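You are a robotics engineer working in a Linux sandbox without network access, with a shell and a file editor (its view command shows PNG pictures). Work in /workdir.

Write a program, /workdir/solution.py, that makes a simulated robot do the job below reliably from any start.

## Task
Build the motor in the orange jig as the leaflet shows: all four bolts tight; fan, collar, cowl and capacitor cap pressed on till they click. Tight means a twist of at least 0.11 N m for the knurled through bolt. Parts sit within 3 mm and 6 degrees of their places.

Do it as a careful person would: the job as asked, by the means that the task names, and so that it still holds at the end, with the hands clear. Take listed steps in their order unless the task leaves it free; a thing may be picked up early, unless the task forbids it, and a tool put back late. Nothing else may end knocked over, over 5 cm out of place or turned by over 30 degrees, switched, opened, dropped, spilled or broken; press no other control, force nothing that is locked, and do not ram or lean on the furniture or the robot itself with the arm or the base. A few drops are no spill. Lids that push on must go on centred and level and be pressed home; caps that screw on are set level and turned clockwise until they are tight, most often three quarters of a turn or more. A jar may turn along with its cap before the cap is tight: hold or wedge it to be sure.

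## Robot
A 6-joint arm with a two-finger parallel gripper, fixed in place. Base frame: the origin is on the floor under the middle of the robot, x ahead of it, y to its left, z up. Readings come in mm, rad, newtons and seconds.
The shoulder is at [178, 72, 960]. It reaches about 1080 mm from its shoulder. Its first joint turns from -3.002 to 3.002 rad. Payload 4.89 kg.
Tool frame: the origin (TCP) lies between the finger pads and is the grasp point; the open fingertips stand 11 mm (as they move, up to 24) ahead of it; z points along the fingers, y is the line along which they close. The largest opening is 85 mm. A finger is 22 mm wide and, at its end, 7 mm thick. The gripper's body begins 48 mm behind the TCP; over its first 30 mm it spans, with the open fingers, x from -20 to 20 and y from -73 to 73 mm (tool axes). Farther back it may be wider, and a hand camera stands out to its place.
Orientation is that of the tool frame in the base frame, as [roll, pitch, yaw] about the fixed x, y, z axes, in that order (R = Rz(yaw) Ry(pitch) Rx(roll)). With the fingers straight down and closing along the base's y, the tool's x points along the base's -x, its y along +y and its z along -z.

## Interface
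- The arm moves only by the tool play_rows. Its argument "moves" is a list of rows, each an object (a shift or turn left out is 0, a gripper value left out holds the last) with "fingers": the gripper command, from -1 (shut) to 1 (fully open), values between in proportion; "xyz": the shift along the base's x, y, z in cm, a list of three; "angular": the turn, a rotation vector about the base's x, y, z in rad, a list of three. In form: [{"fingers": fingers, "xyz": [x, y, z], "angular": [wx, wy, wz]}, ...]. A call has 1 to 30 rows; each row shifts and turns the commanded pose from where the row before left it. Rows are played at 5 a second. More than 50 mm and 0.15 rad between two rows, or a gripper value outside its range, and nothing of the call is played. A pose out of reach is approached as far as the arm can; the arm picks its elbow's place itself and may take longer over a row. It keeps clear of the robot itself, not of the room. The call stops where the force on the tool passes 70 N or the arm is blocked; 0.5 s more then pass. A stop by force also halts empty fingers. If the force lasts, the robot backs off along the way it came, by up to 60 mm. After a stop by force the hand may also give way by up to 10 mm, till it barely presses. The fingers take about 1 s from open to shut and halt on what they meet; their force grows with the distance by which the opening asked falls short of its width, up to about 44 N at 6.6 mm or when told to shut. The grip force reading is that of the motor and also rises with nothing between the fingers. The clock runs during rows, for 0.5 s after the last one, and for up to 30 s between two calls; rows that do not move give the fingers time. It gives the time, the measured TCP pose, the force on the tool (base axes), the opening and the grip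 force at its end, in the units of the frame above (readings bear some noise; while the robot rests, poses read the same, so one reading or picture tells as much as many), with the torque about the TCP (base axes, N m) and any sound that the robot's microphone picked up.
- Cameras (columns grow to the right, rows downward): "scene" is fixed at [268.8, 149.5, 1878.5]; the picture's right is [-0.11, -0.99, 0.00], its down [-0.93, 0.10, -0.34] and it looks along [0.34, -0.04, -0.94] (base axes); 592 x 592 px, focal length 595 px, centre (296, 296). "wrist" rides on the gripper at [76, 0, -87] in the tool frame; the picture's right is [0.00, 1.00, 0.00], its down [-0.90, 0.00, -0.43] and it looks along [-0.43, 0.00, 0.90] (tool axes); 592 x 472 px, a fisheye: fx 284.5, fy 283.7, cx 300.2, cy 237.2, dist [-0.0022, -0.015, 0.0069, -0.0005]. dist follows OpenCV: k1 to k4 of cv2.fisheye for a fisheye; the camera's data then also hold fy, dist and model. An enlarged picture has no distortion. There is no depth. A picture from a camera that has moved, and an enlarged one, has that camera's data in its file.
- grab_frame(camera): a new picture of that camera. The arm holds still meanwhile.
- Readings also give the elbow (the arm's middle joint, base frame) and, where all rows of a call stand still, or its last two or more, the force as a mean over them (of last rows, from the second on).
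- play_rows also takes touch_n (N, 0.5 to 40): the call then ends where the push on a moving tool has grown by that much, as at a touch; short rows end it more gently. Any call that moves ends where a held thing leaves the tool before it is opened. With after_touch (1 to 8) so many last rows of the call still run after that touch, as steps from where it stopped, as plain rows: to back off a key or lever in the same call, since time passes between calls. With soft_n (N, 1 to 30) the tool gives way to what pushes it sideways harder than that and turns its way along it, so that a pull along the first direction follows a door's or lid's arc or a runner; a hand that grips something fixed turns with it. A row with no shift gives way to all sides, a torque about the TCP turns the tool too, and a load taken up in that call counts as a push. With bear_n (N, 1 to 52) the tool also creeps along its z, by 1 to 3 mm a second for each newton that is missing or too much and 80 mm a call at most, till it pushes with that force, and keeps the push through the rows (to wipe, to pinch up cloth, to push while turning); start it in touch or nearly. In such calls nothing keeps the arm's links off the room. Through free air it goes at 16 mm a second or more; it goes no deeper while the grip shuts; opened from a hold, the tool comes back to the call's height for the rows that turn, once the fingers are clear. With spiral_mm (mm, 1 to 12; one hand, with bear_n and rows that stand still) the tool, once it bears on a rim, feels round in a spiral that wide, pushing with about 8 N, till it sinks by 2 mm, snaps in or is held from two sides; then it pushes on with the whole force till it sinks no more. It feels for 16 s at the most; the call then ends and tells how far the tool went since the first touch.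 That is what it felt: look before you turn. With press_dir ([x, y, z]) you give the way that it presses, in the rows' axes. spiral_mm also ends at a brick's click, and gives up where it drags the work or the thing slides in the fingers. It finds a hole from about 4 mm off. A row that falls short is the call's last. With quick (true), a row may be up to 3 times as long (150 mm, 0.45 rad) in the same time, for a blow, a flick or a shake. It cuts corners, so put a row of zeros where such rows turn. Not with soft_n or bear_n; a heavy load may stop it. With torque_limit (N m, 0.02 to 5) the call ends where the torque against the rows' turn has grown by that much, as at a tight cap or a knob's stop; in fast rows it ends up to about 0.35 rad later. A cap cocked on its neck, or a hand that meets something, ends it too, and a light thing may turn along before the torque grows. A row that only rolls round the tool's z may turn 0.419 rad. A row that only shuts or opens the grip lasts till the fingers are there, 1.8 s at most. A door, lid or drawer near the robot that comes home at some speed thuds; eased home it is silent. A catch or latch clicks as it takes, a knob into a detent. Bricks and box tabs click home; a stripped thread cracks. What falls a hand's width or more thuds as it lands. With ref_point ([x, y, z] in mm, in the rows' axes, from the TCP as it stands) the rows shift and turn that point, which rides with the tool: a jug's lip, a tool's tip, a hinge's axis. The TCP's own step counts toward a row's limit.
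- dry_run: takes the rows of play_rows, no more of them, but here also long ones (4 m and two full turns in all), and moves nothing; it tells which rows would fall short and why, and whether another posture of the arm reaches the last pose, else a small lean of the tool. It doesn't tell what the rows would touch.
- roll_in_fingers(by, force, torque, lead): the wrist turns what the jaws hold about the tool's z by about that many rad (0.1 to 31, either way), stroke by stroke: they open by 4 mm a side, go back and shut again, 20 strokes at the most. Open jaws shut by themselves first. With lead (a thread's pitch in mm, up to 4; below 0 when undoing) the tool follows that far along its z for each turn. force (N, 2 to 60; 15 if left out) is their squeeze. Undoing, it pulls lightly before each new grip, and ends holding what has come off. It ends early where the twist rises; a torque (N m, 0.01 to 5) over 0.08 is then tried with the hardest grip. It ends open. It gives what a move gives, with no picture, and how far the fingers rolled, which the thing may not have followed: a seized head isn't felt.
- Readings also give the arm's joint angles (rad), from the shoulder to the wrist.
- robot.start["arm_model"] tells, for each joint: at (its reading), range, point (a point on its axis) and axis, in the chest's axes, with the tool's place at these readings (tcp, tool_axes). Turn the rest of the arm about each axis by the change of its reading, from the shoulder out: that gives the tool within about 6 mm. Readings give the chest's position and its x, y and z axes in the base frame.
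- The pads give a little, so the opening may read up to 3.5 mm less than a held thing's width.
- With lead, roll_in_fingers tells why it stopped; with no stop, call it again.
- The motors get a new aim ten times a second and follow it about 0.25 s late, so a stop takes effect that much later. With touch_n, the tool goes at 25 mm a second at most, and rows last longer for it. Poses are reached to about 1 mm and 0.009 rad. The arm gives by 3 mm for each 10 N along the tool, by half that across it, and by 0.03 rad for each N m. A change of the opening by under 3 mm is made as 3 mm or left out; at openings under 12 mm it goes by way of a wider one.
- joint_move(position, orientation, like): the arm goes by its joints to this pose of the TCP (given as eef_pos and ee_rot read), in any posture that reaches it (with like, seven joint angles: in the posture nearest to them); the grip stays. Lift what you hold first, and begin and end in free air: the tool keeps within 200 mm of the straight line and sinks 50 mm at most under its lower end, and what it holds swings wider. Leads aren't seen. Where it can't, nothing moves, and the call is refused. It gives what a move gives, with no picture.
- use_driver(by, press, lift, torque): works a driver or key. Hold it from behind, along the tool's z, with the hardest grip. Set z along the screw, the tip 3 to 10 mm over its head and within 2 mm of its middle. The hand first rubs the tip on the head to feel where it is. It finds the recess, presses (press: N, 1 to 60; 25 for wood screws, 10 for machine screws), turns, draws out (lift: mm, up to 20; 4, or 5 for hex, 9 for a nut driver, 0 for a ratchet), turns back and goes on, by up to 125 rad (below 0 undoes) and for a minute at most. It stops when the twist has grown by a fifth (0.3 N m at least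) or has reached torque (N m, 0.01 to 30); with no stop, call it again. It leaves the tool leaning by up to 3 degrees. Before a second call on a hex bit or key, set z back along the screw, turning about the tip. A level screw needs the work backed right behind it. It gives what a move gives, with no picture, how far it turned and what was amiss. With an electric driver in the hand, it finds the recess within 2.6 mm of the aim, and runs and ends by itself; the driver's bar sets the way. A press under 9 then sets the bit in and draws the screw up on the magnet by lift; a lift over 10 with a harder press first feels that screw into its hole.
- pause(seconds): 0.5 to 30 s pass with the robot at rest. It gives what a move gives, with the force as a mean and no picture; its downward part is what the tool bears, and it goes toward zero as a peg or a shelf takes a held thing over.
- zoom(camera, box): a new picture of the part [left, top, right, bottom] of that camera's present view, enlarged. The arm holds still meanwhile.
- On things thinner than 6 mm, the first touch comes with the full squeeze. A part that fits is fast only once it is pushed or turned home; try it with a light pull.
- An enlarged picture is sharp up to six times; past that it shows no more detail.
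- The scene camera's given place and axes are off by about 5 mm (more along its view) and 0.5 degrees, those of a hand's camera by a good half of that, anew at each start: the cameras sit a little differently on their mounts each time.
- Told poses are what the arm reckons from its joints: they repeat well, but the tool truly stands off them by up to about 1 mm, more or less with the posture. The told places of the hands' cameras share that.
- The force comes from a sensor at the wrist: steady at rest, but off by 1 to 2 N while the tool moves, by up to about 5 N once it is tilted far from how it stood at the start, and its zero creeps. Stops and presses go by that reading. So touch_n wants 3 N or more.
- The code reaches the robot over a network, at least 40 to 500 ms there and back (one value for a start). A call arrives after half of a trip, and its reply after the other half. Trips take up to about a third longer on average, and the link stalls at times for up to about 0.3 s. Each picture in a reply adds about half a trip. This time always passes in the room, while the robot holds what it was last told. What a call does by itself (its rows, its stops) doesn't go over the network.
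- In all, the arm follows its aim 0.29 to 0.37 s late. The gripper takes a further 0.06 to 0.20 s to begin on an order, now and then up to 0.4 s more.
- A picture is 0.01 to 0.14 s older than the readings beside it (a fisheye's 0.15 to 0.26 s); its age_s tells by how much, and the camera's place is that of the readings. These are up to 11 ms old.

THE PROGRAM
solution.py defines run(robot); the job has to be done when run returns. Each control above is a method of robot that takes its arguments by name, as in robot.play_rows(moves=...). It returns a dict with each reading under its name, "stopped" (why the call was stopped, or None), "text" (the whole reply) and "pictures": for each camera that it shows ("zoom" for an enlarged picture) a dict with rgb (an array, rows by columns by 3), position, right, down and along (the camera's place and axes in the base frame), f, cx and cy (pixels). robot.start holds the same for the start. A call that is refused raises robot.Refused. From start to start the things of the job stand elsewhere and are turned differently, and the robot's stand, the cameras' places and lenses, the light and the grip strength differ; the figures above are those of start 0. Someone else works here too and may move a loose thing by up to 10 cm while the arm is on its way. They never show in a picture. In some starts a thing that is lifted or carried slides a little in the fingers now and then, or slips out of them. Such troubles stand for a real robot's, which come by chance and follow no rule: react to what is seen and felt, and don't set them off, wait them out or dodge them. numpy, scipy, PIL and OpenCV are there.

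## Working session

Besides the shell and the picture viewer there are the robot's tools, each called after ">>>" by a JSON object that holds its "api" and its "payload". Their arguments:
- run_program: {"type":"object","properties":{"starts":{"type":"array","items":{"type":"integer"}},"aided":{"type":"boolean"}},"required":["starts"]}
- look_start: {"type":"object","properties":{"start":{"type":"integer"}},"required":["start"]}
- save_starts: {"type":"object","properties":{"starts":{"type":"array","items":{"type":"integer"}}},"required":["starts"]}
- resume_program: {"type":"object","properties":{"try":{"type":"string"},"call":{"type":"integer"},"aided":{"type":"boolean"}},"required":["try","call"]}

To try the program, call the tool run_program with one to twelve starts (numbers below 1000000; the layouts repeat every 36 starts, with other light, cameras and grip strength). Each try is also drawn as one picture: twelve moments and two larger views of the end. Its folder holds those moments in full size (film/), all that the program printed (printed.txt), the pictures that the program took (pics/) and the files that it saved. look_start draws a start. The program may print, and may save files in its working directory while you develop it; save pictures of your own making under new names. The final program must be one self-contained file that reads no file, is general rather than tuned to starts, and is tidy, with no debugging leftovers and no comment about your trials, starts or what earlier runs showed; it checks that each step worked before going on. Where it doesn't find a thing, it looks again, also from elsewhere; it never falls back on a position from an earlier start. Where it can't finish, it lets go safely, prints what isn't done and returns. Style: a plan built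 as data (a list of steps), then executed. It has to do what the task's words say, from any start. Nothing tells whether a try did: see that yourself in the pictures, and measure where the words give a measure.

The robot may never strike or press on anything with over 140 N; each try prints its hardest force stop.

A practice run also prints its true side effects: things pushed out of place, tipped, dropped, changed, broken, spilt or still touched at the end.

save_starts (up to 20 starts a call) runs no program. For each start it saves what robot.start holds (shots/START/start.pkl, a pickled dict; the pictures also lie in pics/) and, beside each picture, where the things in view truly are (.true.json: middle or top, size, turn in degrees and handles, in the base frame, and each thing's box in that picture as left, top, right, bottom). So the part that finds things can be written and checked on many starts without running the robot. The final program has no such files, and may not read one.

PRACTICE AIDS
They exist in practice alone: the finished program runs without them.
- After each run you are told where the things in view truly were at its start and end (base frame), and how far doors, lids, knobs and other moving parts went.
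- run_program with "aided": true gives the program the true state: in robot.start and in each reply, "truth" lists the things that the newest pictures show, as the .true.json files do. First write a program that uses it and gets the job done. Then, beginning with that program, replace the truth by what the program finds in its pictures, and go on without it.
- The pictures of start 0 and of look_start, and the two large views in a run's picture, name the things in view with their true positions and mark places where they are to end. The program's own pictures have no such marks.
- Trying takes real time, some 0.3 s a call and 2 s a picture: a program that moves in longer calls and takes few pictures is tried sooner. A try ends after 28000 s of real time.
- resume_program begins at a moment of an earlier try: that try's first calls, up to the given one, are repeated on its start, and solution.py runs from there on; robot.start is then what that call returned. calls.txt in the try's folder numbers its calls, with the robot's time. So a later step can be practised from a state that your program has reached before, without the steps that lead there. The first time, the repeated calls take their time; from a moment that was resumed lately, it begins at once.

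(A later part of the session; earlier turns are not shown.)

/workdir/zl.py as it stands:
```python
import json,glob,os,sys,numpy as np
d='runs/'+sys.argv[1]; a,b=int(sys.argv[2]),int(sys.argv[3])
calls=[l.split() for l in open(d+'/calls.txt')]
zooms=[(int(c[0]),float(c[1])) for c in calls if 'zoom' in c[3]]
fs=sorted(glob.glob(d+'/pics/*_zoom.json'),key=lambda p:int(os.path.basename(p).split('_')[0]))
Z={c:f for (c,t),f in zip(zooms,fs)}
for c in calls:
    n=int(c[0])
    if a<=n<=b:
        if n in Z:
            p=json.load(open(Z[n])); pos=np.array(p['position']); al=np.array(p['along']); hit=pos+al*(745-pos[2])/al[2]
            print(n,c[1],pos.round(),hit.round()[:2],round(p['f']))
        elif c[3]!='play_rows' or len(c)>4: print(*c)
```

>>> {"api": "run_program", "payload": {"starts": [408,409,410,411,412,413,414,415,416,417,418,419], "aided": false}}

```text
start 408: the program ran to its end; ended at 1239 s after 451 calls; force stops 0; side effects: none; picture: runs/057_start408/film.png
truly, at the start (base frame, mm): front end shield middle [405.0, 464.0, 749.0], turned 33.0 degrees; ball bearing middle [811.0, 211.0, 744.0], turned 20.0 degrees; teal motor stator middle [464.0, 631.0, 777.0], turned 13.0 degrees; motor rotor middle [616.0, 433.0, 760.0], turned -33.0 degrees; brass spacer sleeve middle [643.0, 88.0, 749.0], turned -50.0 degrees; ball bearing middle [858.0, 487.0, 744.0], turned -86.0 degrees; red fibre washer middle [687.0, 158.0, 755.0], turned -68.0 degrees; rear end shield middle [256.0, 628.0, 750.0], turned -128.0 degrees; white run capacitor middle [741.0, 260.0, 767.0], turned 178.0 degrees; knurled through bolt middle [747.0, 399.0, 790.0], turned -45.0 degrees; knurled through bolt middle [769.0, 376.0, 790.0], turned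 -45.0 degrees; knurled through bolt middle [792.0, 354.0, 790.0], turned -45.0 degrees; knurled through bolt middle [815.0, 331.0, 790.0], turned -45.0 degrees; white cooling fan middle [530.0, 305.0, 751.0], turned 82.0 degrees; black fan collar middle [790.0, 459.0, 744.0], turned -3.0 degrees; teal fan cowl middle [167.0, 736.0, 769.0], turned 126.0 degrees
truly, at the end (base frame, mm): front end shield middle [530.0, 488.0, 783.0], turned 45.0 degrees; teal motor stator middle [538.0, 480.0, 819.0], turned -45.0 degrees; rear end shield middle [530.0, 488.0, 860.0], turned -135.0 degrees; white run capacitor middle [575.0, 444.0, 818.0], turned -62.0 degrees; knurled through bolt middle [577.0, 488.0, 824.0], turned -15.0 degrees; knurled through bolt middle [531.0, 535.0, 824.0], turned 6.0 degrees; knurled through bolt middle [484.0, 489.0, 824.0], turned 17.0 degrees; knurled through bolt middle [530.0, 442.0, 824.0], turned -44.0 degrees; white cooling fan middle [530.0, 489.0, 884.0], turned 97.0 degrees; teal fan cowl middle [530.0, 488.0, 882.0], turned 45.0 degrees; black capacitor cap middle [575.0, 444.0, 846.0], turned -97.0 degrees; motor leaflet middle [690.0, 704.0, 873.0], turned -43.0 degrees; washer rest middle [687.0, 158.0, 747.0], turned -68.0 degrees
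sleeve: the sleeve is not where it was
The motor is built.

start 409: the program ran to its end; ended at 1226 s after 429 calls; force stops 0; side effects: none; picture: runs/057_start409/film.png
truly, at the start (base frame, mm): front end shield middle [279.0, 656.0, 749.0], turned 31.0 degrees; ball bearing middle [530.0, 703.0, 744.0], turned 93.0 degrees; teal motor stator middle [367.0, 856.0, 777.0], turned 130.0 degrees; motor rotor middle [508.0, 584.0, 767.0], turned -161.0 degrees; brass spacer sleeve middle [483.0, 479.0, 749.0], turned -41.0 degrees; ball bearing middle [664.0, 656.0, 744.0], turned 155.0 degrees; red fibre washer middle [641.0, 412.0, 755.0], turned -49.0 degrees; rear end shield middle [152.0, 749.0, 750.0], turned -11.0 degrees; white run capacitor middle [432.0, 428.0, 767.0], turned 60.0 degrees; knurled through bolt middle [676.0, 541.0, 790.0], turned -45.0 degrees; knurled through bolt middle [698.0, 518.0, 790.0], turned -45.0 degrees; knurled through bolt middle [721.0, 495.0, 790.0], turned -45.0 degrees; knurled through bolt middle [744.0, 473.0, 790.0], turned -45.0 degrees; white cooling fan middle [756.0, 341.0, 751.0], turned 141.0 degrees; black fan collar middle [748.0, 562.0, 744.0], turned 162.0 degrees; teal fan cowl middle [187.0, 983.0, 769.0], turned 116.0 degrees
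truly, at the end (base frame, mm): front end shield middle [459.0, 629.0, 783.0], turned 46.0 degrees; teal motor stator middle [467.0, 622.0, 819.0], turned -44.0 degrees; rear end shield middle [459.0, 630.0, 860.0], turned -44.0 degrees; white run capacitor middle [504.0, 586.0, 818.0], turned 164.0 degrees; knurled through bolt middle [506.0, 630.0, 824.0], turned -2.0 degrees; knurled through bolt middle [459.0, 676.0, 824.0], turned -3.0 degrees; knurled through bolt middle [413.0, 629.0, 824.0], turned 7.0 degrees; knurled through bolt middle [460.0, 583.0, 824.0], turned -40.0 degrees; white cooling fan middle [459.0, 629.0, 884.0], turned 171.0 degrees; teal fan cowl middle [459.0, 630.0, 882.0], turned 45.0 degrees; black capacitor cap middle [504.0, 586.0, 846.0], turned -46.0 degrees; washer rest middle [641.0, 412.0, 747.0], turned -49.0 degrees; motor leaflet middle [628.0, 898.0, 873.0], turned -49.0 degrees
stator: the stator is not where it was
The motor is built.

start 410: the program ran to its end; ended at 1374 s after 437 calls; force stops 0; side effects: none; picture: runs/057_start410/film.png
truly, at the start (base frame, mm): front end shield middle [404.0, 578.0, 749.0], turned 85.0 degrees; ball bearing middle [434.0, 458.0, 744.0], turned -131.0 degrees; teal motor stator middle [462.0, 812.0, 777.0], turned 134.0 degrees; motor rotor middle [553.0, 451.0, 760.0], turned -139.0 degrees; brass spacer sleeve middle [840.0, 375.0, 749.0], turned -86.0 degrees; ball bearing middle [530.0, 383.0, 744.0], turned -128.0 degrees; red fibre washer middle [678.0, 364.0, 755.0], turned -19.0 degrees; rear end shield middle [204.0, 774.0, 750.0], turned -15.0 degrees; white run capacitor middle [659.0, 488.0, 767.0], turned 70.0 degrees; knurled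 through bolt middle [747.0, 541.0, 790.0], turned -45.0 degrees; knurled through bolt middle [769.0, 518.0, 790.0], turned -45.0 degrees; knurled through bolt middle [792.0, 495.0, 790.0], turned -45.0 degrees; knurled through bolt middle [814.0, 473.0, 790.0], turned -45.0 degrees; white cooling fan middle [762.0, 285.0, 751.0], turned 133.0 degrees; black fan collar middle [767.0, 410.0, 744.0], turned 73.0 degrees; teal fan cowl middle [333.0, 958.0, 769.0], turned -165.0 degrees
truly, at the end (base frame, mm): front end shield middle [529.0, 630.0, 783.0], turned 45.0 degrees; teal motor stator middle [537.0, 622.0, 819.0], turned -45.0 degrees; rear end shield middle [529.0, 630.0, 860.0], turned -45.0 degrees; white run capacitor middle [574.0, 585.0, 818.0], turned 174.0 degrees; knurled through bolt middle [576.0, 630.0, 824.0], turned 11.0 degrees; knurled through bolt middle [529.0, 676.0, 824.0], turned -4.0 degrees; knurled through bolt middle [483.0, 630.0, 824.0], turned 2.0 degrees; knurled through bolt middle [529.0, 583.0, 824.0], turned -46.0 degrees; white cooling fan middle [530.0, 630.0, 884.0], turned 163.0 degrees; teal fan cowl middle [529.0, 630.0, 882.0], turned 135.0 degrees; black capacitor cap middle [574.0, 585.0, 846.0], turned -1.0 degrees; motor leaflet middle [737.0, 811.0, 873.0], turned -39.0 degrees; washer rest middle [678.0, 364.0, 747.0], turned -19.0 degrees
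cowl: a part slipped out of the fingers
The motor is built.

start 411: the program ran to its end; ended at 1266 s after 430 calls; force stops 0; side effects: none; picture: runs/057_start411/film.png
truly, at the start (base frame, mm): front end shield middle [372.0, 637.0, 749.0], turned -149.0 degrees; ball bearing middle [647.0, 702.0, 744.0], turned 57.0 degrees; teal motor stator middle [448.0, 829.0, 777.0], turned 54.0 degrees; motor rotor middle [601.0, 432.0, 760.0], turned 117.0 degrees; brass spacer sleeve middle [648.0, 385.0, 749.0], turned 49.0 degrees; ball bearing middle [716.0, 435.0, 744.0], turned 31.0 degrees; red fibre washer middle [712.0, 285.0, 755.0], turned -18.0 degrees; rear end shield middle [271.0, 729.0, 750.0], turned -114.0 degrees; white run capacitor middle [619.0, 652.0, 767.0], turned -160.0 degrees; knurled through bolt middle [782.0, 505.0, 790.0], turned -45.0 degrees; knurled through bolt middle [804.0, 483.0, 790.0], turned -45.0 degrees; knurled through bolt middle [827.0, 460.0, 790.0], turned -45.0 degrees; knurled through bolt middle [850.0, 437.0, 790.0], turned -45.0 degrees; white cooling fan middle [436.0, 543.0, 751.0], turned -70.0 degrees; black fan collar middle [464.0, 430.0, 744.0], turned -135.0 degrees; teal fan cowl middle [345.0, 948.0, 769.0], turned 100.0 degrees
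truly, at the end (base frame, mm): front end shield middle [565.0, 595.0, 783.0], turned -135.0 degrees; teal motor stator middle [573.0, 587.0, 819.0], turned -45.0 degrees; rear end shield middle [565.0, 595.0, 860.0], turned -135.0 degrees; white run capacitor middle [611.0, 551.0, 818.0], turned -70.0 degrees; knurled through bolt middle [612.0, 595.0, 824.0], turned 9.0 degrees; knurled through bolt middle [565.0, 641.0, 824.0], turned 12.0 degrees; knurled through bolt middle [519.0, 595.0, 824.0], turned 13.0 degrees; knurled through bolt middle [565.0, 548.0, 824.0], turned -44.0 degrees; white cooling fan middle [566.0, 595.0, 884.0], turned -71.0 degrees; teal fan cowl middle [565.0, 595.0, 882.0], turned 44.0 degrees; black capacitor cap middle [611.0, 551.0, 846.0], turned 59.0 degrees; motor leaflet middle [824.0, 748.0, 873.0], turned -49.0 degrees; washer rest middle [712.0, 285.0, 747.0], turned -18.0 degrees
The motor is built.

start 412: the program ran to its end; ended at 419 s after 185 calls; force stops 0; side effects: none; picture: runs/057_start412/film.png
truly, at the start (base frame, mm): front end shield middle [462.0, 486.0, 749.0], turned -75.0 degrees; ball bearing middle [702.0, 582.0, 744.0], turned -109.0 degrees; teal motor stator middle [516.0, 740.0, 777.0], turned -46.0 degrees; motor rotor middle [969.0, 492.0, 760.0], turned -12.0 degrees; brass spacer sleeve middle [830.0, 362.0, 749.0], turned 140.0 degrees; ball bearing middle [669.0, 304.0, 744.0], turned -118.0 degrees; red fibre washer middle [749.0, 267.0, 755.0], turned -74.0 degrees; rear end shield middle [305.0, 709.0, 750.0], turned -60.0 degrees; white run capacitor middle [718.0, 378.0, 767.0], turned 87.0 degrees; knurled through bolt middle [817.0, 470.0, 790.0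], turned -45.0 degrees; knurled through bolt middle [840.0, 447.0, 790.0], turned -45.0 degrees; knurled through bolt middle [863.0, 424.0, 790.0], turned -45.0 degrees; knurled through bolt middle [885.0, 402.0, 790.0], turned -45.0 degrees; white cooling fan middle [651.0, 430.0, 751.0], turned 141.0 degrees; black fan collar middle [696.0, 496.0, 744.0], turned -104.0 degrees; teal fan cowl middle [367.0, 850.0, 769.0], turned 34.0 degrees
truly, at the end (base frame, mm): front end shield middle [601.0, 558.0, 783.0], turned -45.0 degrees; ball bearing middle [601.0, 559.0, 791.0], turned -106.0 degrees; teal motor stator middle [592.0, 768.0, 777.0], turned -46.0 degrees; motor rotor middle [969.0, 492.0, 760.0], turned -12.0 degrees; brass spacer sleeve middle [830.0, 362.0, 749.0], turned 140.0 degrees; ball bearing middle [669.0, 304.0, 744.0], turned -118.0 degrees; red fibre washer middle [749.0, 267.0, 755.0], turned -74.0 degrees; rear end shield middle [305.0, 709.0, 750.0], turned -60.0 degrees; white run capacitor middle [718.0, 378.0, 767.0], turned 87.0 degrees; knurled through bolt middle [817.0, 470.0, 790.0], turned -45.0 degrees; knurled through bolt middle [840.0, 447.0, 790.0], turned -45.0 degrees; knurled through bolt middle [863.0, 424.0, 790.0], turned -45.0 degrees; knurled through bolt middle [885.0, 402.0, 790.0], turned -45.0 degrees; white cooling fan middle [651.0, 430.0, 751.0], turned 141.0 degrees; black fan collar middle [696.0, 496.0, 744.0], turned -104.0 degrees; teal fan cowl middle [367.0, 850.0, 769.0], turned 34.0 degrees
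stator: the stator is not where it was
stator: there is no room to take the stator
stator: there is no room to take the stator
stator: there is no room to take the stator
stator: there is no room to take the stator
stator: there is no room to take the stator
stator: there is no room to take the stator
Not done: stator, rotor upright in the rack, rotor, sleeve, rear bearing, washer, rear shield, bolt 1, bolt 2, bolt 3, bolt 4, bolt 1 tight, bolt 3 tight, bolt 2 tight, bolt 4 tight, fan, collar, cowl, capacitor, capacitor cap, hands clear

start 413: the program ran to its end; ended at 1353 s after 465 calls; force stops 0; side effects: none; picture: runs/057_start413/film.png
truly, at the start (base frame, mm): front end shield middle [614.0, 425.0, 749.0], turned 25.0 degrees; ball bearing middle [438.0, 622.0, 744.0], turned -26.0 degrees; teal motor stator middle [559.0, 696.0, 777.0], turned 73.0 degrees; motor rotor middle [670.0, 322.0, 760.0], turned 135.0 degrees; brass spacer sleeve middle [757.0, 390.0, 749.0], turned -152.0 degrees; ball bearing middle [762.0, 152.0, 744.0], turned 13.0 degrees; red fibre washer middle [702.0, 246.0, 755.0], turned -50.0 degrees; rear end shield middle [332.0, 694.0, 750.0], turned 54.0 degrees; white run capacitor middle [806.0, 216.0, 767.0], turned 135.0 degrees; knurled through bolt middle [817.0, 470.0, 790.0], turned -45.0 degrees; knurled through bolt middle [840.0, 447.0, 790.0], turned -45.0 degrees; knurled through bolt middle [863.0, 424.0, 790.0], turned -45.0 degrees; knurled through bolt middle [885.0, 402.0, 790.0], turned -45.0 degrees; white cooling fan middle [715.0, 590.0, 751.0], turned 10.0 degrees; black fan collar middle [948.0, 500.0, 744.0], turned 98.0 degrees; teal fan cowl middle [513.0, 907.0,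 769.0], turned -134.0 degrees
truly, at the end (base frame, mm): front end shield middle [601.0, 559.0, 783.0], turned 45.0 degrees; teal motor stator middle [609.0, 551.0, 819.0], turned -45.0 degrees; rear end shield middle [601.0, 559.0, 860.0], turned 45.0 degrees; white run capacitor middle [645.0, 514.0, 818.0], turned -89.0 degrees; knurled through bolt middle [648.0, 559.0, 824.0], turned -17.0 degrees; knurled through bolt middle [601.0, 606.0, 824.0], turned 10.0 degrees; knurled through bolt middle [554.0, 559.0, 824.0], turned 10.0 degrees; knurled through bolt middle [601.0, 512.0, 824.0], turned -49.0 degrees; white cooling fan middle [601.0, 559.0, 884.0], turned -34.0 degrees; teal fan cowl middle [601.0, 559.0, 882.0], turned -135.0 degrees; black capacitor cap middle [645.0, 514.0, 846.0], turned -78.0 degrees; motor leaflet middle [847.0, 759.0, 873.0], turned -37.0 degrees; washer rest middle [702.0, 246.0, 747.0], turned -50.0 degrees
The motor is built.

start 414: the program ran to its end; ended at 1313 s after 426 calls; force stops 0; side effects: none; picture: runs/057_start414/film.png
truly, at the start (base frame, mm): front end shield middle [437.0, 507.0, 749.0], turned -89.0 degrees; ball bearing middle [807.0, 288.0, 744.0], turned -131.0 degrees; teal motor stator middle [459.0, 710.0, 777.0], turned 73.0 degrees; motor rotor middle [666.0, 259.0, 760.0], turned 65.0 degrees; brass spacer sleeve middle [914.0, 262.0, 749.0], turned -128.0 degrees; ball bearing middle [788.0, 523.0, 744.0], turned 53.0 degrees; red fibre washer middle [722.0, 219.0, 755.0], turned -48.0 degrees; rear end shield middle [303.0, 600.0, 750.0], turned -97.0 degrees; white run capacitor middle [680.0, 565.0, 767.0], turned -129.0 degrees; knurled through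 bolt middle [817.0, 399.0, 790.0], turned -45.0 degrees; knurled through bolt middle [840.0, 376.0, 790.0], turned -45.0 degrees; knurled through bolt middle [863.0, 354.0, 790.0], turned -45.0 degrees; knurled through bolt middle [885.0, 331.0, 790.0], turned -45.0 degrees; white cooling fan middle [681.0, 420.0, 751.0], turned 7.0 degrees; black fan collar middle [739.0, 347.0, 744.0], turned 46.0 degrees; teal fan cowl middle [332.0, 822.0, 769.0], turned -12.0 degrees
truly, at the end (base frame, mm): front end shield middle [601.0, 488.0, 783.0], turned -135.0 degrees; teal motor stator middle [610.0, 480.0, 819.0], turned -45.0 degrees; rear end shield middle [602.0, 488.0, 860.0], turned -135.0 degrees; knurled through bolt middle [648.0, 488.0, 824.0], turned -20.0 degrees; knurled through bolt middle [601.0, 535.0, 824.0], turned -20.0 degrees; knurled through bolt middle [555.0, 488.0, 824.0], turned -9.0 degrees; knurled through bolt middle [601.0, 441.0, 824.0], turned -52.0 degrees; white cooling fan middle [602.0, 488.0, 884.0], turned -99.0 degrees; teal fan cowl middle [602.0, 488.0, 882.0], turned -45.0 degrees; black capacitor cap middle [646.0, 444.0, 846.0], turned -63.0 degrees; motor leaflet middle [844.0, 671.0, 873.0], turned -44.0 degrees; washer rest middle [722.0, 219.0, 747.0], turned -48.0 degrees
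sleeve: the sleeve is not where it was
The motor is built.

start 415: the program ran to its end; ended at 1241 s after 471 calls; force stops 0; side effects: none; picture: runs/057_start415/film.png
truly, at the start (base frame, mm): front end shield middle [599.0, -48.0, 749.0], turned 7.0 degrees; ball bearing middle [656.0, -522.0, 744.0], turned 107.0 degrees; teal motor stator middle [780.0, -96.0, 777.0], turned 132.0 degrees; motor rotor middle [634.0, -282.0, 760.0], turned -94.0 degrees; brass spacer sleeve middle [693.0, -254.0, 749.0], turned 59.0 degrees; ball bearing middle [686.0, -405.0, 744.0], turned -127.0 degrees; red fibre washer middle [506.0, -494.0, 755.0], turned -66.0 degrees; rear end shield middle [601.0, 111.0, 750.0], turned -150.0 degrees; white run capacitor middle [624.0, -451.0, 767.0], turned 15.0 degrees; knurled through bolt middle [760.0, -396.0, 790.0], turned -90.0 degrees; knurled through bolt middle [760.0, -428.0, 790.0], turned -90.0 degrees; knurled through bolt middle [760.0, -460.0, 790.0], turned -90.0 degrees; knurled through bolt middle [760.0, -492.0, 790.0], turned -90.0 degrees; white cooling fan middle [548.0, -193.0, 751.0], turned -79.0 degrees; black fan collar middle [631.0, -367.0, 744.0], turned 83.0 degrees; teal fan cowl middle [851.0, 154.0, 769.0], turned -85.0 degrees
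truly, at the end (base frame, mm): front end shield middle [670.0, -180.0, 783.0], turned 0.0 degrees; teal motor stator middle [670.0, -191.0, 819.0], turned -90.0 degrees; rear end shield middle [670.0, -180.0, 860.0], turned 180.0 degrees; white run capacitor middle [670.0, -244.0, 818.0], turned 150.0 degrees; knurled through bolt middle [703.0, -213.0, 824.0], turned -52.0 degrees; knurled through bolt middle [703.0, -147.0, 824.0], turned -73.0 degrees; knurled through bolt middle [637.0, -147.0, 824.0], turned -66.0 degrees; knurled through bolt middle [637.0, -213.0, 824.0], turned -90.0 degrees; white cooling fan middle [670.0, -181.0, 884.0], turned -79.0 degrees; teal fan cowl middle [670.0, -180.0, 882.0], turned -90.0 degrees; black capacitor cap middle [670.0, -244.0, 846.0], turned -163.0 degrees; motor leaflet middle [986.0, -184.0, 873.0], turned -88.0 degrees; washer rest middle [506.0, -494.0, 747.0], turned -66.0 degrees
sleeve: the sleeve is not where it was
rear shield: a part slipped out of the fingers
cowl: a part slipped out of the fingers
The motor is built.

start 416: the program ran to its end; ended at 1353 s after 501 calls; force stops 0; side effects: none; picture: runs/057_start416/film.png
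truly, at the start (base frame, mm): front end shield middle [248.0, 520.0, 749.0], turned 50.0 degrees; ball bearing middle [651.0, 172.0, 744.0], turned -26.0 degrees; teal motor stator middle [459.0, 653.0, 777.0], turned -20.0 degrees; motor rotor middle [351.0, 584.0, 760.0], turned 121.0 degrees; brass spacer sleeve middle [379.0, 325.0, 749.0], turned -161.0 degrees; ball bearing middle [739.0, 196.0, 744.0], turned -149.0 degrees; red fibre washer middle [538.0, 186.0, 755.0], turned -58.0 degrees; rear end shield middle [182.0, 737.0, 750.0], turned -135.0 degrees; white run capacitor middle [372.0, 395.0, 767.0], turned 31.0 degrees; knurled through bolt middle [640.0, 434.0, 790.0], turned -45.0 degrees; knurled through bolt middle [663.0, 412.0, 790.0], turned -45.0 degrees; knurled through bolt middle [686.0, 389.0, 790.0], turned -45.0 degrees; knurled through bolt middle [708.0, 367.0, 790.0], turned -45.0 degrees; white cooling fan middle [551.0, 326.0, 751.0], turned -100.0 degrees; black fan collar middle [590.0, 239.0, 744.0], turned -143.0 degrees; teal fan cowl middle [299.0, 934.0, 769.0], turned -159.0 degrees
truly, at the end (base frame, mm): front end shield middle [424.0, 524.0, 783.0], turned 45.0 degrees; teal motor stator middle [432.0, 516.0, 819.0], turned -45.0 degrees; rear end shield middle [424.0, 524.0, 860.0], turned -135.0 degrees; white run capacitor middle [469.0, 479.0, 818.0], turned 134.0 degrees; knurled through bolt middle [471.0, 523.0, 824.0], turned 47.0 degrees; knurled through bolt middle [424.0, 570.0, 824.0], turned -63.0 degrees; knurled through bolt middle [377.0, 524.0, 824.0], turned 12.0 degrees; knurled through bolt middle [424.0, 477.0, 824.0], turned -35.0 degrees; white cooling fan middle [424.0, 524.0, 884.0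], turned -71.0 degrees; teal fan cowl middle [424.0, 524.0, 882.0], turned 135.0 degrees; black capacitor cap middle [469.0, 479.0, 846.0], turned 97.0 degrees; motor leaflet middle [685.0, 714.0, 873.0], turned -45.0 degrees; washer rest middle [538.0, 186.0, 747.0], turned -58.0 degrees
bolt 1: a part slipped out of the fingers
bolt 1: the bolt is not on its seat
bolt 2: a part slipped out of the fingers
bolt 2: the bolt is not on its seat
capacitor cap: the cap is not where it was
The motor is built.

start 417: the program ran to its end; ended at 1171 s after 428 calls; force stops 0; side effects: none; picture: runs/057_start417/film.png
truly, at the start (base frame, mm): front end shield middle [604.0, -145.0, 749.0], turned -39.0 degrees; ball bearing middle [362.0, -455.0, 744.0], turned -57.0 degrees; teal motor stator middle [729.0, -273.0, 777.0], turned -123.0 degrees; motor rotor middle [545.0, -523.0, 760.0], turned 168.0 degrees; brass spacer sleeve middle [411.0, -341.0, 749.0], turned 130.0 degrees; ball bearing middle [254.0, -362.0, 744.0], turned 102.0 degrees; red fibre washer middle [254.0, -546.0, 755.0], turned -148.0 degrees; rear end shield middle [789.0, -35.0, 750.0], turned 138.0 degrees; white run capacitor middle [338.0, -284.0, 767.0], turned 20.0 degrees; knurled through bolt middle [470.0, -535.0, 790.0], turned -135.0 degrees; knurled through bolt middle [447.0, -557.0, 790.0], turned -135.0 degrees; knurled through bolt middle [424.0, -580.0, 790.0], turned -135.0 degrees; knurled through bolt middle [402.0, -602.0, 790.0], turned -135.0 degrees; white cooling fan middle [641.0, -435.0, 751.0], turned -48.0 degrees; black fan collar middle [584.0, -240.0, 744.0], turned 154.0 degrees; teal fan cowl middle [922.0, -161.0, 769.0],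 turned -157.0 degrees
truly, at the end (base frame, mm): teal motor stator middle [551.0, -327.0, 819.0], turned -135.0 degrees; rear end shield middle [559.0, -318.0, 860.0], turned 134.0 degrees; white run capacitor middle [514.0, -363.0, 818.0], turned 125.0 degrees; knurled through bolt middle [558.0, -365.0, 824.0], turned -96.0 degrees; knurled through bolt middle [605.0, -319.0, 824.0], turned -94.0 degrees; knurled through bolt middle [559.0, -272.0, 824.0], turned -87.0 degrees; knurled through bolt middle [512.0, -318.0, 824.0], turned -127.0 degrees; white cooling fan middle [559.0, -319.0, 884.0], turned -18.0 degrees; teal fan cowl middle [559.0, -318.0, 882.0], turned 134.0 degrees; black capacitor cap middle [514.0, -363.0, 846.0], turned -145.0 degrees; motor leaflet middle [821.0, -522.0, 873.0], turned -132.0 degrees; washer rest middle [254.0, -546.0, 747.0], turned -148.0 degrees
The motor is built.

start 418: the program ran to its end; ended at 1162 s after 426 calls; force stops 0; side effects: none; picture: runs/057_start418/film.png
truly, at the start (base frame, mm): front end shield middle [390.0, 658.0, 749.0], turned -53.0 degrees; ball bearing middle [350.0, 527.0, 744.0], turned -9.0 degrees; teal motor stator middle [445.0, 770.0, 777.0], turned 144.0 degrees; motor rotor middle [557.0, 649.0, 760.0], turned -66.0 degrees; brass spacer sleeve middle [659.0, 462.0, 749.0], turned -17.0 degrees; ball bearing middle [613.0, 418.0, 744.0], turned -96.0 degrees; red fibre washer middle [704.0, 272.0, 755.0], turned -80.0 degrees; rear end shield middle [216.0, 735.0, 750.0], turned -49.0 degrees; white run capacitor middle [619.0, 587.0, 767.0], turned 177.0 degrees; knurled through bolt middle [711.0, 505.0, 790.0], turned -45.0 degrees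; knurled through bolt middle [734.0, 482.0, 790.0], turned -45.0 degrees; knurled through bolt middle [757.0, 460.0, 790.0], turned -45.0 degrees; knurled through bolt middle [779.0, 437.0, 790.0], turned -45.0 degrees; white cooling fan middle [466.0, 477.0, 751.0], turned 1.0 degrees; black fan collar middle [684.0, 641.0, 744.0], turned 53.0 degrees; teal fan cowl middle [321.0, 912.0, 769.0], turned -95.0 degrees
truly, at the end (base frame, mm): front end shield middle [495.0, 594.0, 783.0], turned -45.0 degrees; teal motor stator middle [503.0, 586.0, 819.0], turned -45.0 degrees; rear end shield middle [495.0, 594.0, 860.0], turned -45.0 degrees; white run capacitor middle [540.0, 550.0, 818.0], turned -152.0 degrees; knurled through bolt middle [541.0, 594.0, 824.0], turned -3.0 degrees; knurled through bolt middle [495.0, 640.0, 824.0], turned -3.0 degrees; knurled through bolt middle [448.0, 594.0, 824.0], turned 5.0 degrees; knurled through bolt middle [495.0, 547.0, 824.0], turned -40.0 degrees; white cooling fan middle [495.0, 594.0, 884.0], turned 0.0 degrees; teal fan cowl middle [495.0, 594.0, 882.0], turned -135.0 degrees; black capacitor cap middle [540.0, 550.0, 846.0], turned 142.0 degrees; motor leaflet middle [653.0, 857.0, 873.0], turned -44.0 degrees; washer rest middle [704.0, 272.0, 747.0], turned -80.0 degrees
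The motor is built.

start 419: the program ran to its end; ended at 1434 s after 483 calls; force stops 0; side effects: none; picture: runs/057_start419/film.png
truly, at the start (base frame, mm): front end shield middle [211.0, 653.0, 749.0], turned 11.0 degrees; ball bearing middle [740.0, 315.0, 744.0], turned -162.0 degrees; teal motor stator middle [339.0, 724.0, 777.0], turned -63.0 degrees; motor rotor middle [320.0, 492.0, 760.0], turned 1.0 degrees; brass spacer sleeve middle [437.0, 466.0, 749.0], turned -158.0 degrees; ball bearing middle [627.0, 336.0, 744.0], turned -70.0 degrees; red fibre washer middle [586.0, 251.0, 755.0], turned -30.0 degrees; rear end shield middle [103.0, 832.0, 750.0], turned -85.0 degrees; white run capacitor middle [497.0, 433.0, 767.0], turned 49.0 degrees; knurled through bolt middle [641.0, 505.0, 790.0], turned -45.0 degrees; knurled through bolt middle [663.0, 482.0, 790.0], turned -45.0 degrees; knurled through bolt middle [686.0, 460.0, 790.0], turned -45.0 degrees; knurled through bolt middle [709.0, 437.0, 790.0], turned -45.0 degrees; white cooling fan middle [593.0, 442.0, 751.0], turned -139.0 degrees; black fan collar middle [703.0, 248.0, 744.0], turned 131.0 degrees; teal fan cowl middle [354.0, 949.0, 769.0], turned 58.0 degrees
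truly, at the end (base frame, mm): front end shield middle [424.0, 594.0, 783.0], turned -45.0 degrees; teal motor stator middle [432.0, 585.0, 819.0], turned -45.0 degrees; rear end shield middle [424.0, 594.0, 860.0], turned -135.0 degrees; white run capacitor middle [469.0, 549.0, 818.0], turned 155.0 degrees; knurled through bolt middle [471.0, 594.0, 824.0], turned -4.0 degrees; knurled through bolt middle [424.0, 641.0, 824.0], turned -2.0 degrees; knurled through bolt middle [377.0, 594.0, 824.0], turned 6.0 degrees; knurled through bolt middle [424.0, 547.0, 824.0], turned -38.0 degrees; white cooling fan middle [424.0, 594.0, 884.0], turned -122.0 degrees; teal fan cowl middle [424.0, 594.0, 882.0], turned 45.0 degrees; black capacitor cap middle [469.0, 549.0, 846.0], turned 116.0 degrees; motor leaflet middle [687.0, 675.0, 873.0], turned -47.0 degrees; washer rest middle [586.0, 251.0, 747.0], turned -30.0 degrees
stator: the stator is not where it was
fan: a part slipped out of the fingers
cowl: a part slipped out of the fingers
The motor is built.
```

View /workdir/runs/057_start412/film.png

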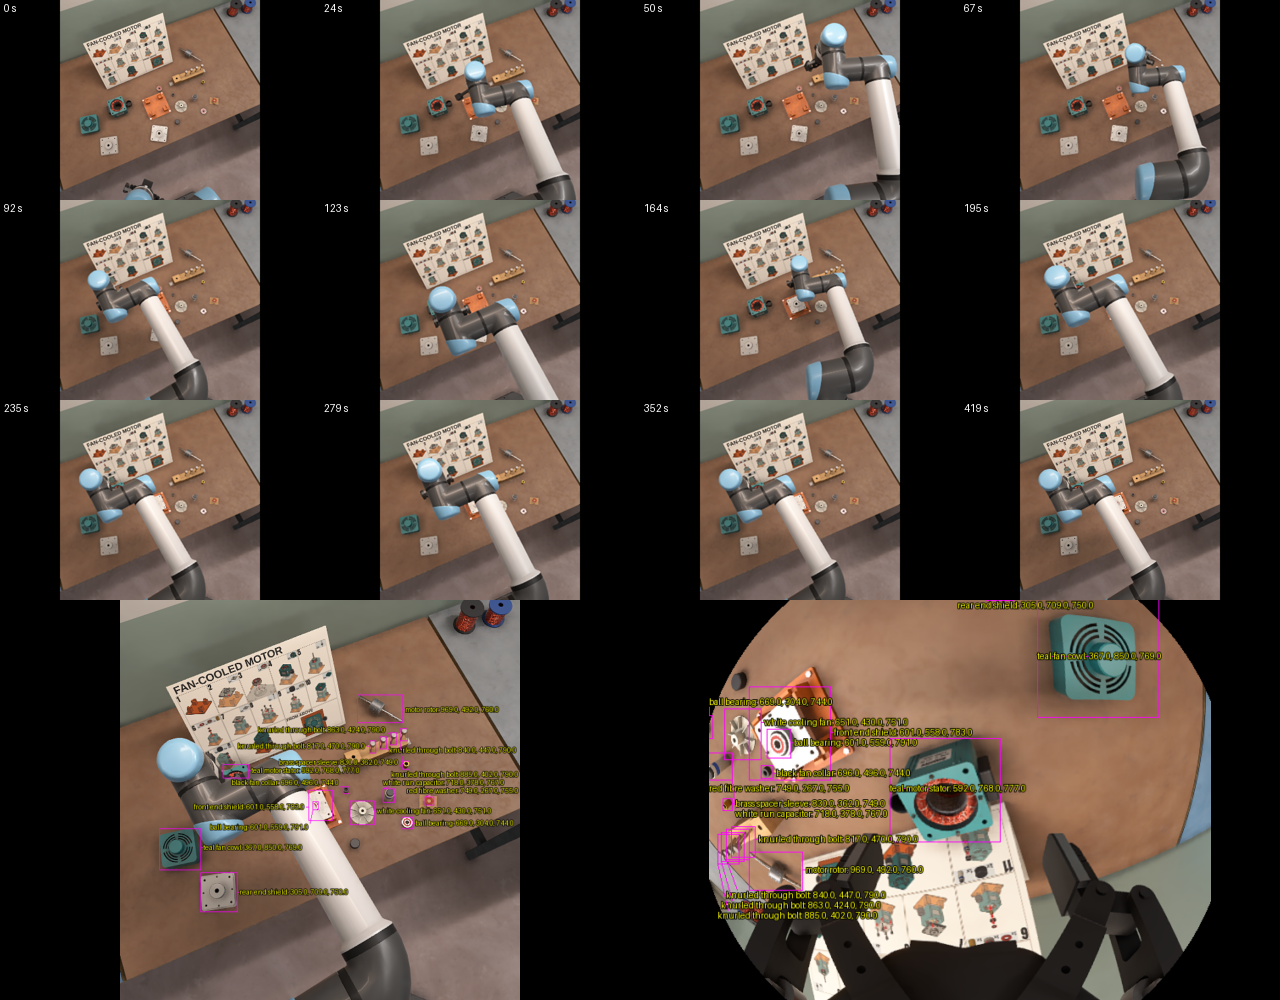

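```bash
cd /workdir; sed -n 1,110p src/a_arm.py; sed -n 132,230p src/a_arm.py; python3 zl.py 057_start412 85 185 | head -40
```

```text
from dataclasses import dataclass

import cv2
import numpy as np
from scipy.spatial.transform import Rotation

# ---------------------------------------------------------------- poses
# Lengths are in mm and angles in rad. A pose is a 4 x 4 matrix in the base frame.

UP = np.array([0.0, 0.0, 1.0])
FINGERS_DOWN = np.diag([-1.0, 1.0, -1.0])


class Trouble(Exception):
    """A step did not work out."""


class Dropped(Trouble):
    """What the fingers held has left them."""


def unit(v):
    return v / np.maximum(np.linalg.norm(v, axis=-1, keepdims=True), 1e-9)


def wrap(angle, period=2 * np.pi):
    return (angle + period / 2) % period - period / 2


def level(angle):
    """The horizontal unit vector with this bearing."""
    return np.array([np.cos(angle), np.sin(angle), 0.0])


def turn(vector):
    return Rotation.from_rotvec(vector).as_matrix()


def turn_vector(matrix):
    return Rotation.from_matrix(matrix).as_rotvec()


def pose(place=(0, 0, 0), axes=np.eye(3)):
    result = np.eye(4)
    result[:3, :3], result[:3, 3] = axes, place
    return result


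def upright(place, yaw=0.0):
    return pose(place, turn(yaw * UP))


def shifted(start, by):
    return pose(start[:3, 3] + by, start[:3, :3])


def apply(frame, points):
    return np.asarray(points, float) @ frame[:3, :3].T + frame[:3, 3]


def inverse(frame):
    return pose(-frame[:3, :3].T @ frame[:3, 3], frame[:3, :3].T)


def yaw_and_lean(axes):
    """Splits a turn into one about the vertical and the lean (a rotation vector) before it."""
    yaw = np.arctan2(axes[1, 0] - axes[0, 1], axes[0, 0] + axes[1, 1])
    return yaw, turn_vector(turn(-yaw * UP) @ axes)


def yaw_of(frame):
    return yaw_and_lean(frame[:3, :3])[0]


def lean_of(frame):
    return np.arccos(np.clip(frame[2, 2], -1, 1))


def hand_axes(heading, tilt=0.0):
    """Fingers down with the camera looking along the heading; a tilt swings the fingers that way."""
    return turn(heading * UP) @ turn([0, -tilt, 0]) @ FINGERS_DOWN


# ---------------------------------------------------------------- the arm

WRIST_BACK, WRIST_LINK, WRIST_ASIDE, ARM_REACH = 242.0, 100.0, 127.0, 805.0
UPPER_ARM, FOREARM, LINK_RADIUS = 425.0, 392.0, 70.0
MAX_ROLL = 2.85
FULL_OPENING = 85.0


def tip_ahead(opening):
    """How far the fingertips stand ahead of the TCP."""
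    return np.interp(opening, [0, 12, 25, 42, 53, 64, 75, 85], [24, 24.2, 23.9, 22.3, 20.4, 17.8, 14.6, 11])


def finger_command(opening):
    return float(np.clip(2 * opening / FULL_OPENING - 1, -1, 1))


class Arm:
    """The robot's controls, with the newest readings."""

    def __init__(self, robot):
        self.robot = robot
        self.shoulder = np.array(robot.start["arm_model"]["point"][0]) + robot.start["chest position"]
        self.clicks, self.loaded = 0, False
        self.note(robot.start)

    def note(self, reply):

    def rest(self, seconds=0.5):
        self.note(self.robot.pause(seconds=seconds))

    def set_opening(self, opening):
        self.play([{"fingers": finger_command(opening)}])

    def wrist(self, tool):
        """The two wrist joints' centres and the axis of the arm's plane for a tool pose."""
        outer = tool[:3, 3] - WRIST_BACK * tool[:3, 2]
        x, y, _ = outer - self.shoulder
        bearing = np.arctan2(y, x) - np.arcsin(min(WRIST_ASIDE / np.hypot(x, y), 1))
        aside = level(bearing + np.pi / 2)
        return outer, outer - WRIST_LINK * unit(np.cross(tool[:3, 2], aside)), aside

    def links(self, tool):
        """Balls (x, y, z, radius) that cover the wrist and the forearm for a tool pose."""
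        outer, inner, aside = self.wrist(tool)
        end = inner - WRIST_ASIDE * aside
        stretch, inward = np.linalg.norm(self.shoulder - end), unit(self.shoulder - end)
        cosine = np.clip((FOREARM ** 2 + stretch ** 2 - UPPER_ARM ** 2) / (2 * FOREARM * stretch), -1, 1)
        to_elbow = cosine * inward + np.sqrt(1 - cosine ** 2) * np.cross(aside, inward)
        centres = np.vstack([np.linspace(outer, inner, 4), np.linspace(inner, end - 15 * aside, 5)[1:],
                             end + np.arange(35, 200, 35)[:, None] * to_elbow])
        return np.c_[centres, np.full(len(centres), LINK_RADIUS)]

    def roll(self, tool):
        """The last joint's angle for a tool pose."""
        outer, inner, _ = self.wrist(tool)
        ahead = unit(outer - inner)
        return np.arctan2(ahead @ tool[:3, 1], -ahead @ tool[:3, 0])

    def reaches(self, tool):
        _, inner, aside = self.wrist(tool)
        stretch = np.linalg.norm(inner - WRIST_ASIDE * aside - self.shoulder)
        return 200 < stretch < ARM_REACH and abs(self.roll(tool)) < MAX_ROLL

    def way(self, goal, count, start=None):
        """Poses from the start to the goal, turning the way round that the last joint allows."""
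        start = self.tool if start is None else start
        (h0, lean0), (h1, lean1) = (yaw_and_lean(t[:3, :3] @ FINGERS_DOWN) for t in (start, goal))
        b0, b1 = (np.arctan2(t[1, 3], t[0, 3]) for t in (start, goal))
        swing = self.roll(start) - self.roll(goal) + b1 - b0
        swing += wrap(h1 - h0 - swing)
        return [pose(start[:3, 3] * (1 - s) + goal[:3, 3] * s,
                     turn((h0 + s * swing) * UP) @ turn(lean0 * (1 - s) + lean1 * s) @ FINGERS_DOWN)
                for s in np.linspace(0, 1, count + 1)]

    @staticmethod
    def rows_through(poses, step, swing):
        """Rows that lead through these poses, evenly paced."""
        spins = [turn_vector(b[:3, :3] @ a[:3, :3].T) for a, b in zip(poses, poses[1:])]
        shifts = [b[:3, 3] - a[:3, 3] for a, b in zip(poses, poses[1:])]
        costs = [max(np.linalg.norm(d) / step, np.linalg.norm(w) / swing, 1e-6) for d, w in zip(shifts, spins)]
        marks = np.r_[0, np.cumsum(costs)]
        rows, last = [], poses[0]
        for mark in np.linspace(0, marks[-1], int(np.ceil(marks[-1])) + 1)[1:]:
            k = min(np.searchsorted(marks, mark, "right") - 1, len(costs) - 1)
            s = (mark - marks[k]) / costs[k]
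            here = pose(poses[k][:3, 3] + s * shifts[k], turn(s * spins[k]) @ poses[k][:3, :3])
            rows.append(row(here[:3, 3] - last[:3, 3], turn_vector(here[:3, :3] @ last[:3, :3].T)))
            last = here
        return rows

    def follow(self, legs, step=40.0, swing=0.14, opening=None):
        """Moves through free air along each list of poses, and comes to rest after each."""
        rows, last = [], self.tool
        for leg in legs:
            rows += self.rows_through([last, *leg], step, swing) + [row()]
            last = leg[-1]
        if opening is not None:
            rows[0]["fingers"] = finger_command(opening)
        stopped = self.play(rows)
        if stopped:
            raise Trouble("the arm was stopped on its way: " + stopped)

    def move(self, goal, **pace):
        self.follow([self.way(goal, 12)[1:]], **pace)

    def trim(self, goal, within=0.55):
        """Closes the last millimetre sideways. The arm skips smaller steps, so it swings out and back."""
        for _ in range(3):
            miss = (goal[:3, 3] - self.place) * [1, 1, 0]
            if np.linalg.norm(miss) < within:
                return
            self.play([row(miss + 1.5 * unit(miss)), row(-1.5 * unit(miss)), row()])

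    def feel(self, by, force=4.0, step=3.0, **options):
        """Shifts the tool in a straight line; returns whether a touch ended that early."""
        count = max(1, int(np.ceil(np.linalg.norm(by) / step)))
        return self.play([row(np.asarray(by) / count)] * count, touch_n=force, **options) is not None

    def shift(self, by, step=20.0):
        count = max(1, int(np.ceil(np.linalg.norm(by) / step)))
        return self.play([row(np.asarray(by) / count)] * count)


def row(shift=(0, 0, 0), spin=(0, 0, 0)):
    return {"xyz": [float(v) / 10 for v in shift], "angular": [float(v) for v in spin]}
85 164.5 [637. 544. 868.] [689. 573.] 1715
89 170.0 [637. 543. 868.] [689. 573.] 1370
91 173.7 [536. 521. 920.] [609. 562.] 1357
96 180.6 [535. 520. 942.] [618. 568.] 2020
98 185.0 [456. 802. 966.] [531. 727.] 564
100 187.1 [456. 802. 922.] [516. 742.] 482
103 195.4 [ 441.  635. 1092.] [525. 777.] 346
104 199.6 [ 441.  635. 1092.] [525. 777.] 1124
105 200.1 [ 441.  635. 1092.] [525. 777.] 1052
106 203.1 [ 441.  635. 1092.] [525. 777.] 1126
108 209.6 [ 554.  624. 1092.] [496. 779.] 345
109 213.7 [ 554.  624. 1092.] [496. 779.] 1024
111 218.0 [514. 671. 984.] [578. 766.] 652
113 221.2 [593. 625. 984.] [606. 786.] 698
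115 225.1 [443. 728. 984.] [588. 800.] 696
118 238.1 [ 488.  633. 1091.] [619. 829.] 350
119 241.9 [ 488.  633. 1091.] [619. 829.] 1119
120 242.3 [ 488.  633. 1091.] [619. 829.] 954
122 248.1 [ 560.  606. 1092.] [595. 837.] 353
123 251.8 [ 560.  606. 1092.] [595. 837.] 1110
125 255.5 [514. 671. 984.] [579. 766.] 656
127 258.6 [594. 625. 984.] [603. 788.] 704
129 262.6 [442. 729. 984.] [587. 800.] 700
132 275.4 [ 488.  633. 1092.] [620. 828.] 352
133 279.1 [ 489.  633. 1092.] [621. 828.] 1110
134 279.6 [ 489.  633. 1092.] [621. 828.] 995
135 282.4 [ 489.  633. 1092.] [621. 828.] 952
137 288.2 [ 560.  605. 1091.] [594. 838.] 353
138 292.1 [ 560.  605. 1091.] [594. 838.] 1120
140 295.7 [514. 672. 985.] [578. 767.] 656
142 298.9 [594. 625. 984.] [604. 787.] 699
144 302.8 [443. 728. 984.] [588. 800.] 701
147 315.3 [ 488.  634. 1092.] [621. 828.] 351
148 319.2 [ 488.  634. 1092.] [621. 828.] 1110
149 319.6 [ 488.  634. 1092.] [621. 828.] 1022
150 322.4 [ 488.  634. 1092.] [621. 828.] 952
152 328.1 [ 560.  606. 1091.] [594. 838.] 352
153 331.7 [ 560.  606. 1091.] [594. 838.] 1118
155 335.4 [514. 671. 984.] [578. 766.] 656
157 338.6 [595. 625. 984.] [604. 787.] 699
```

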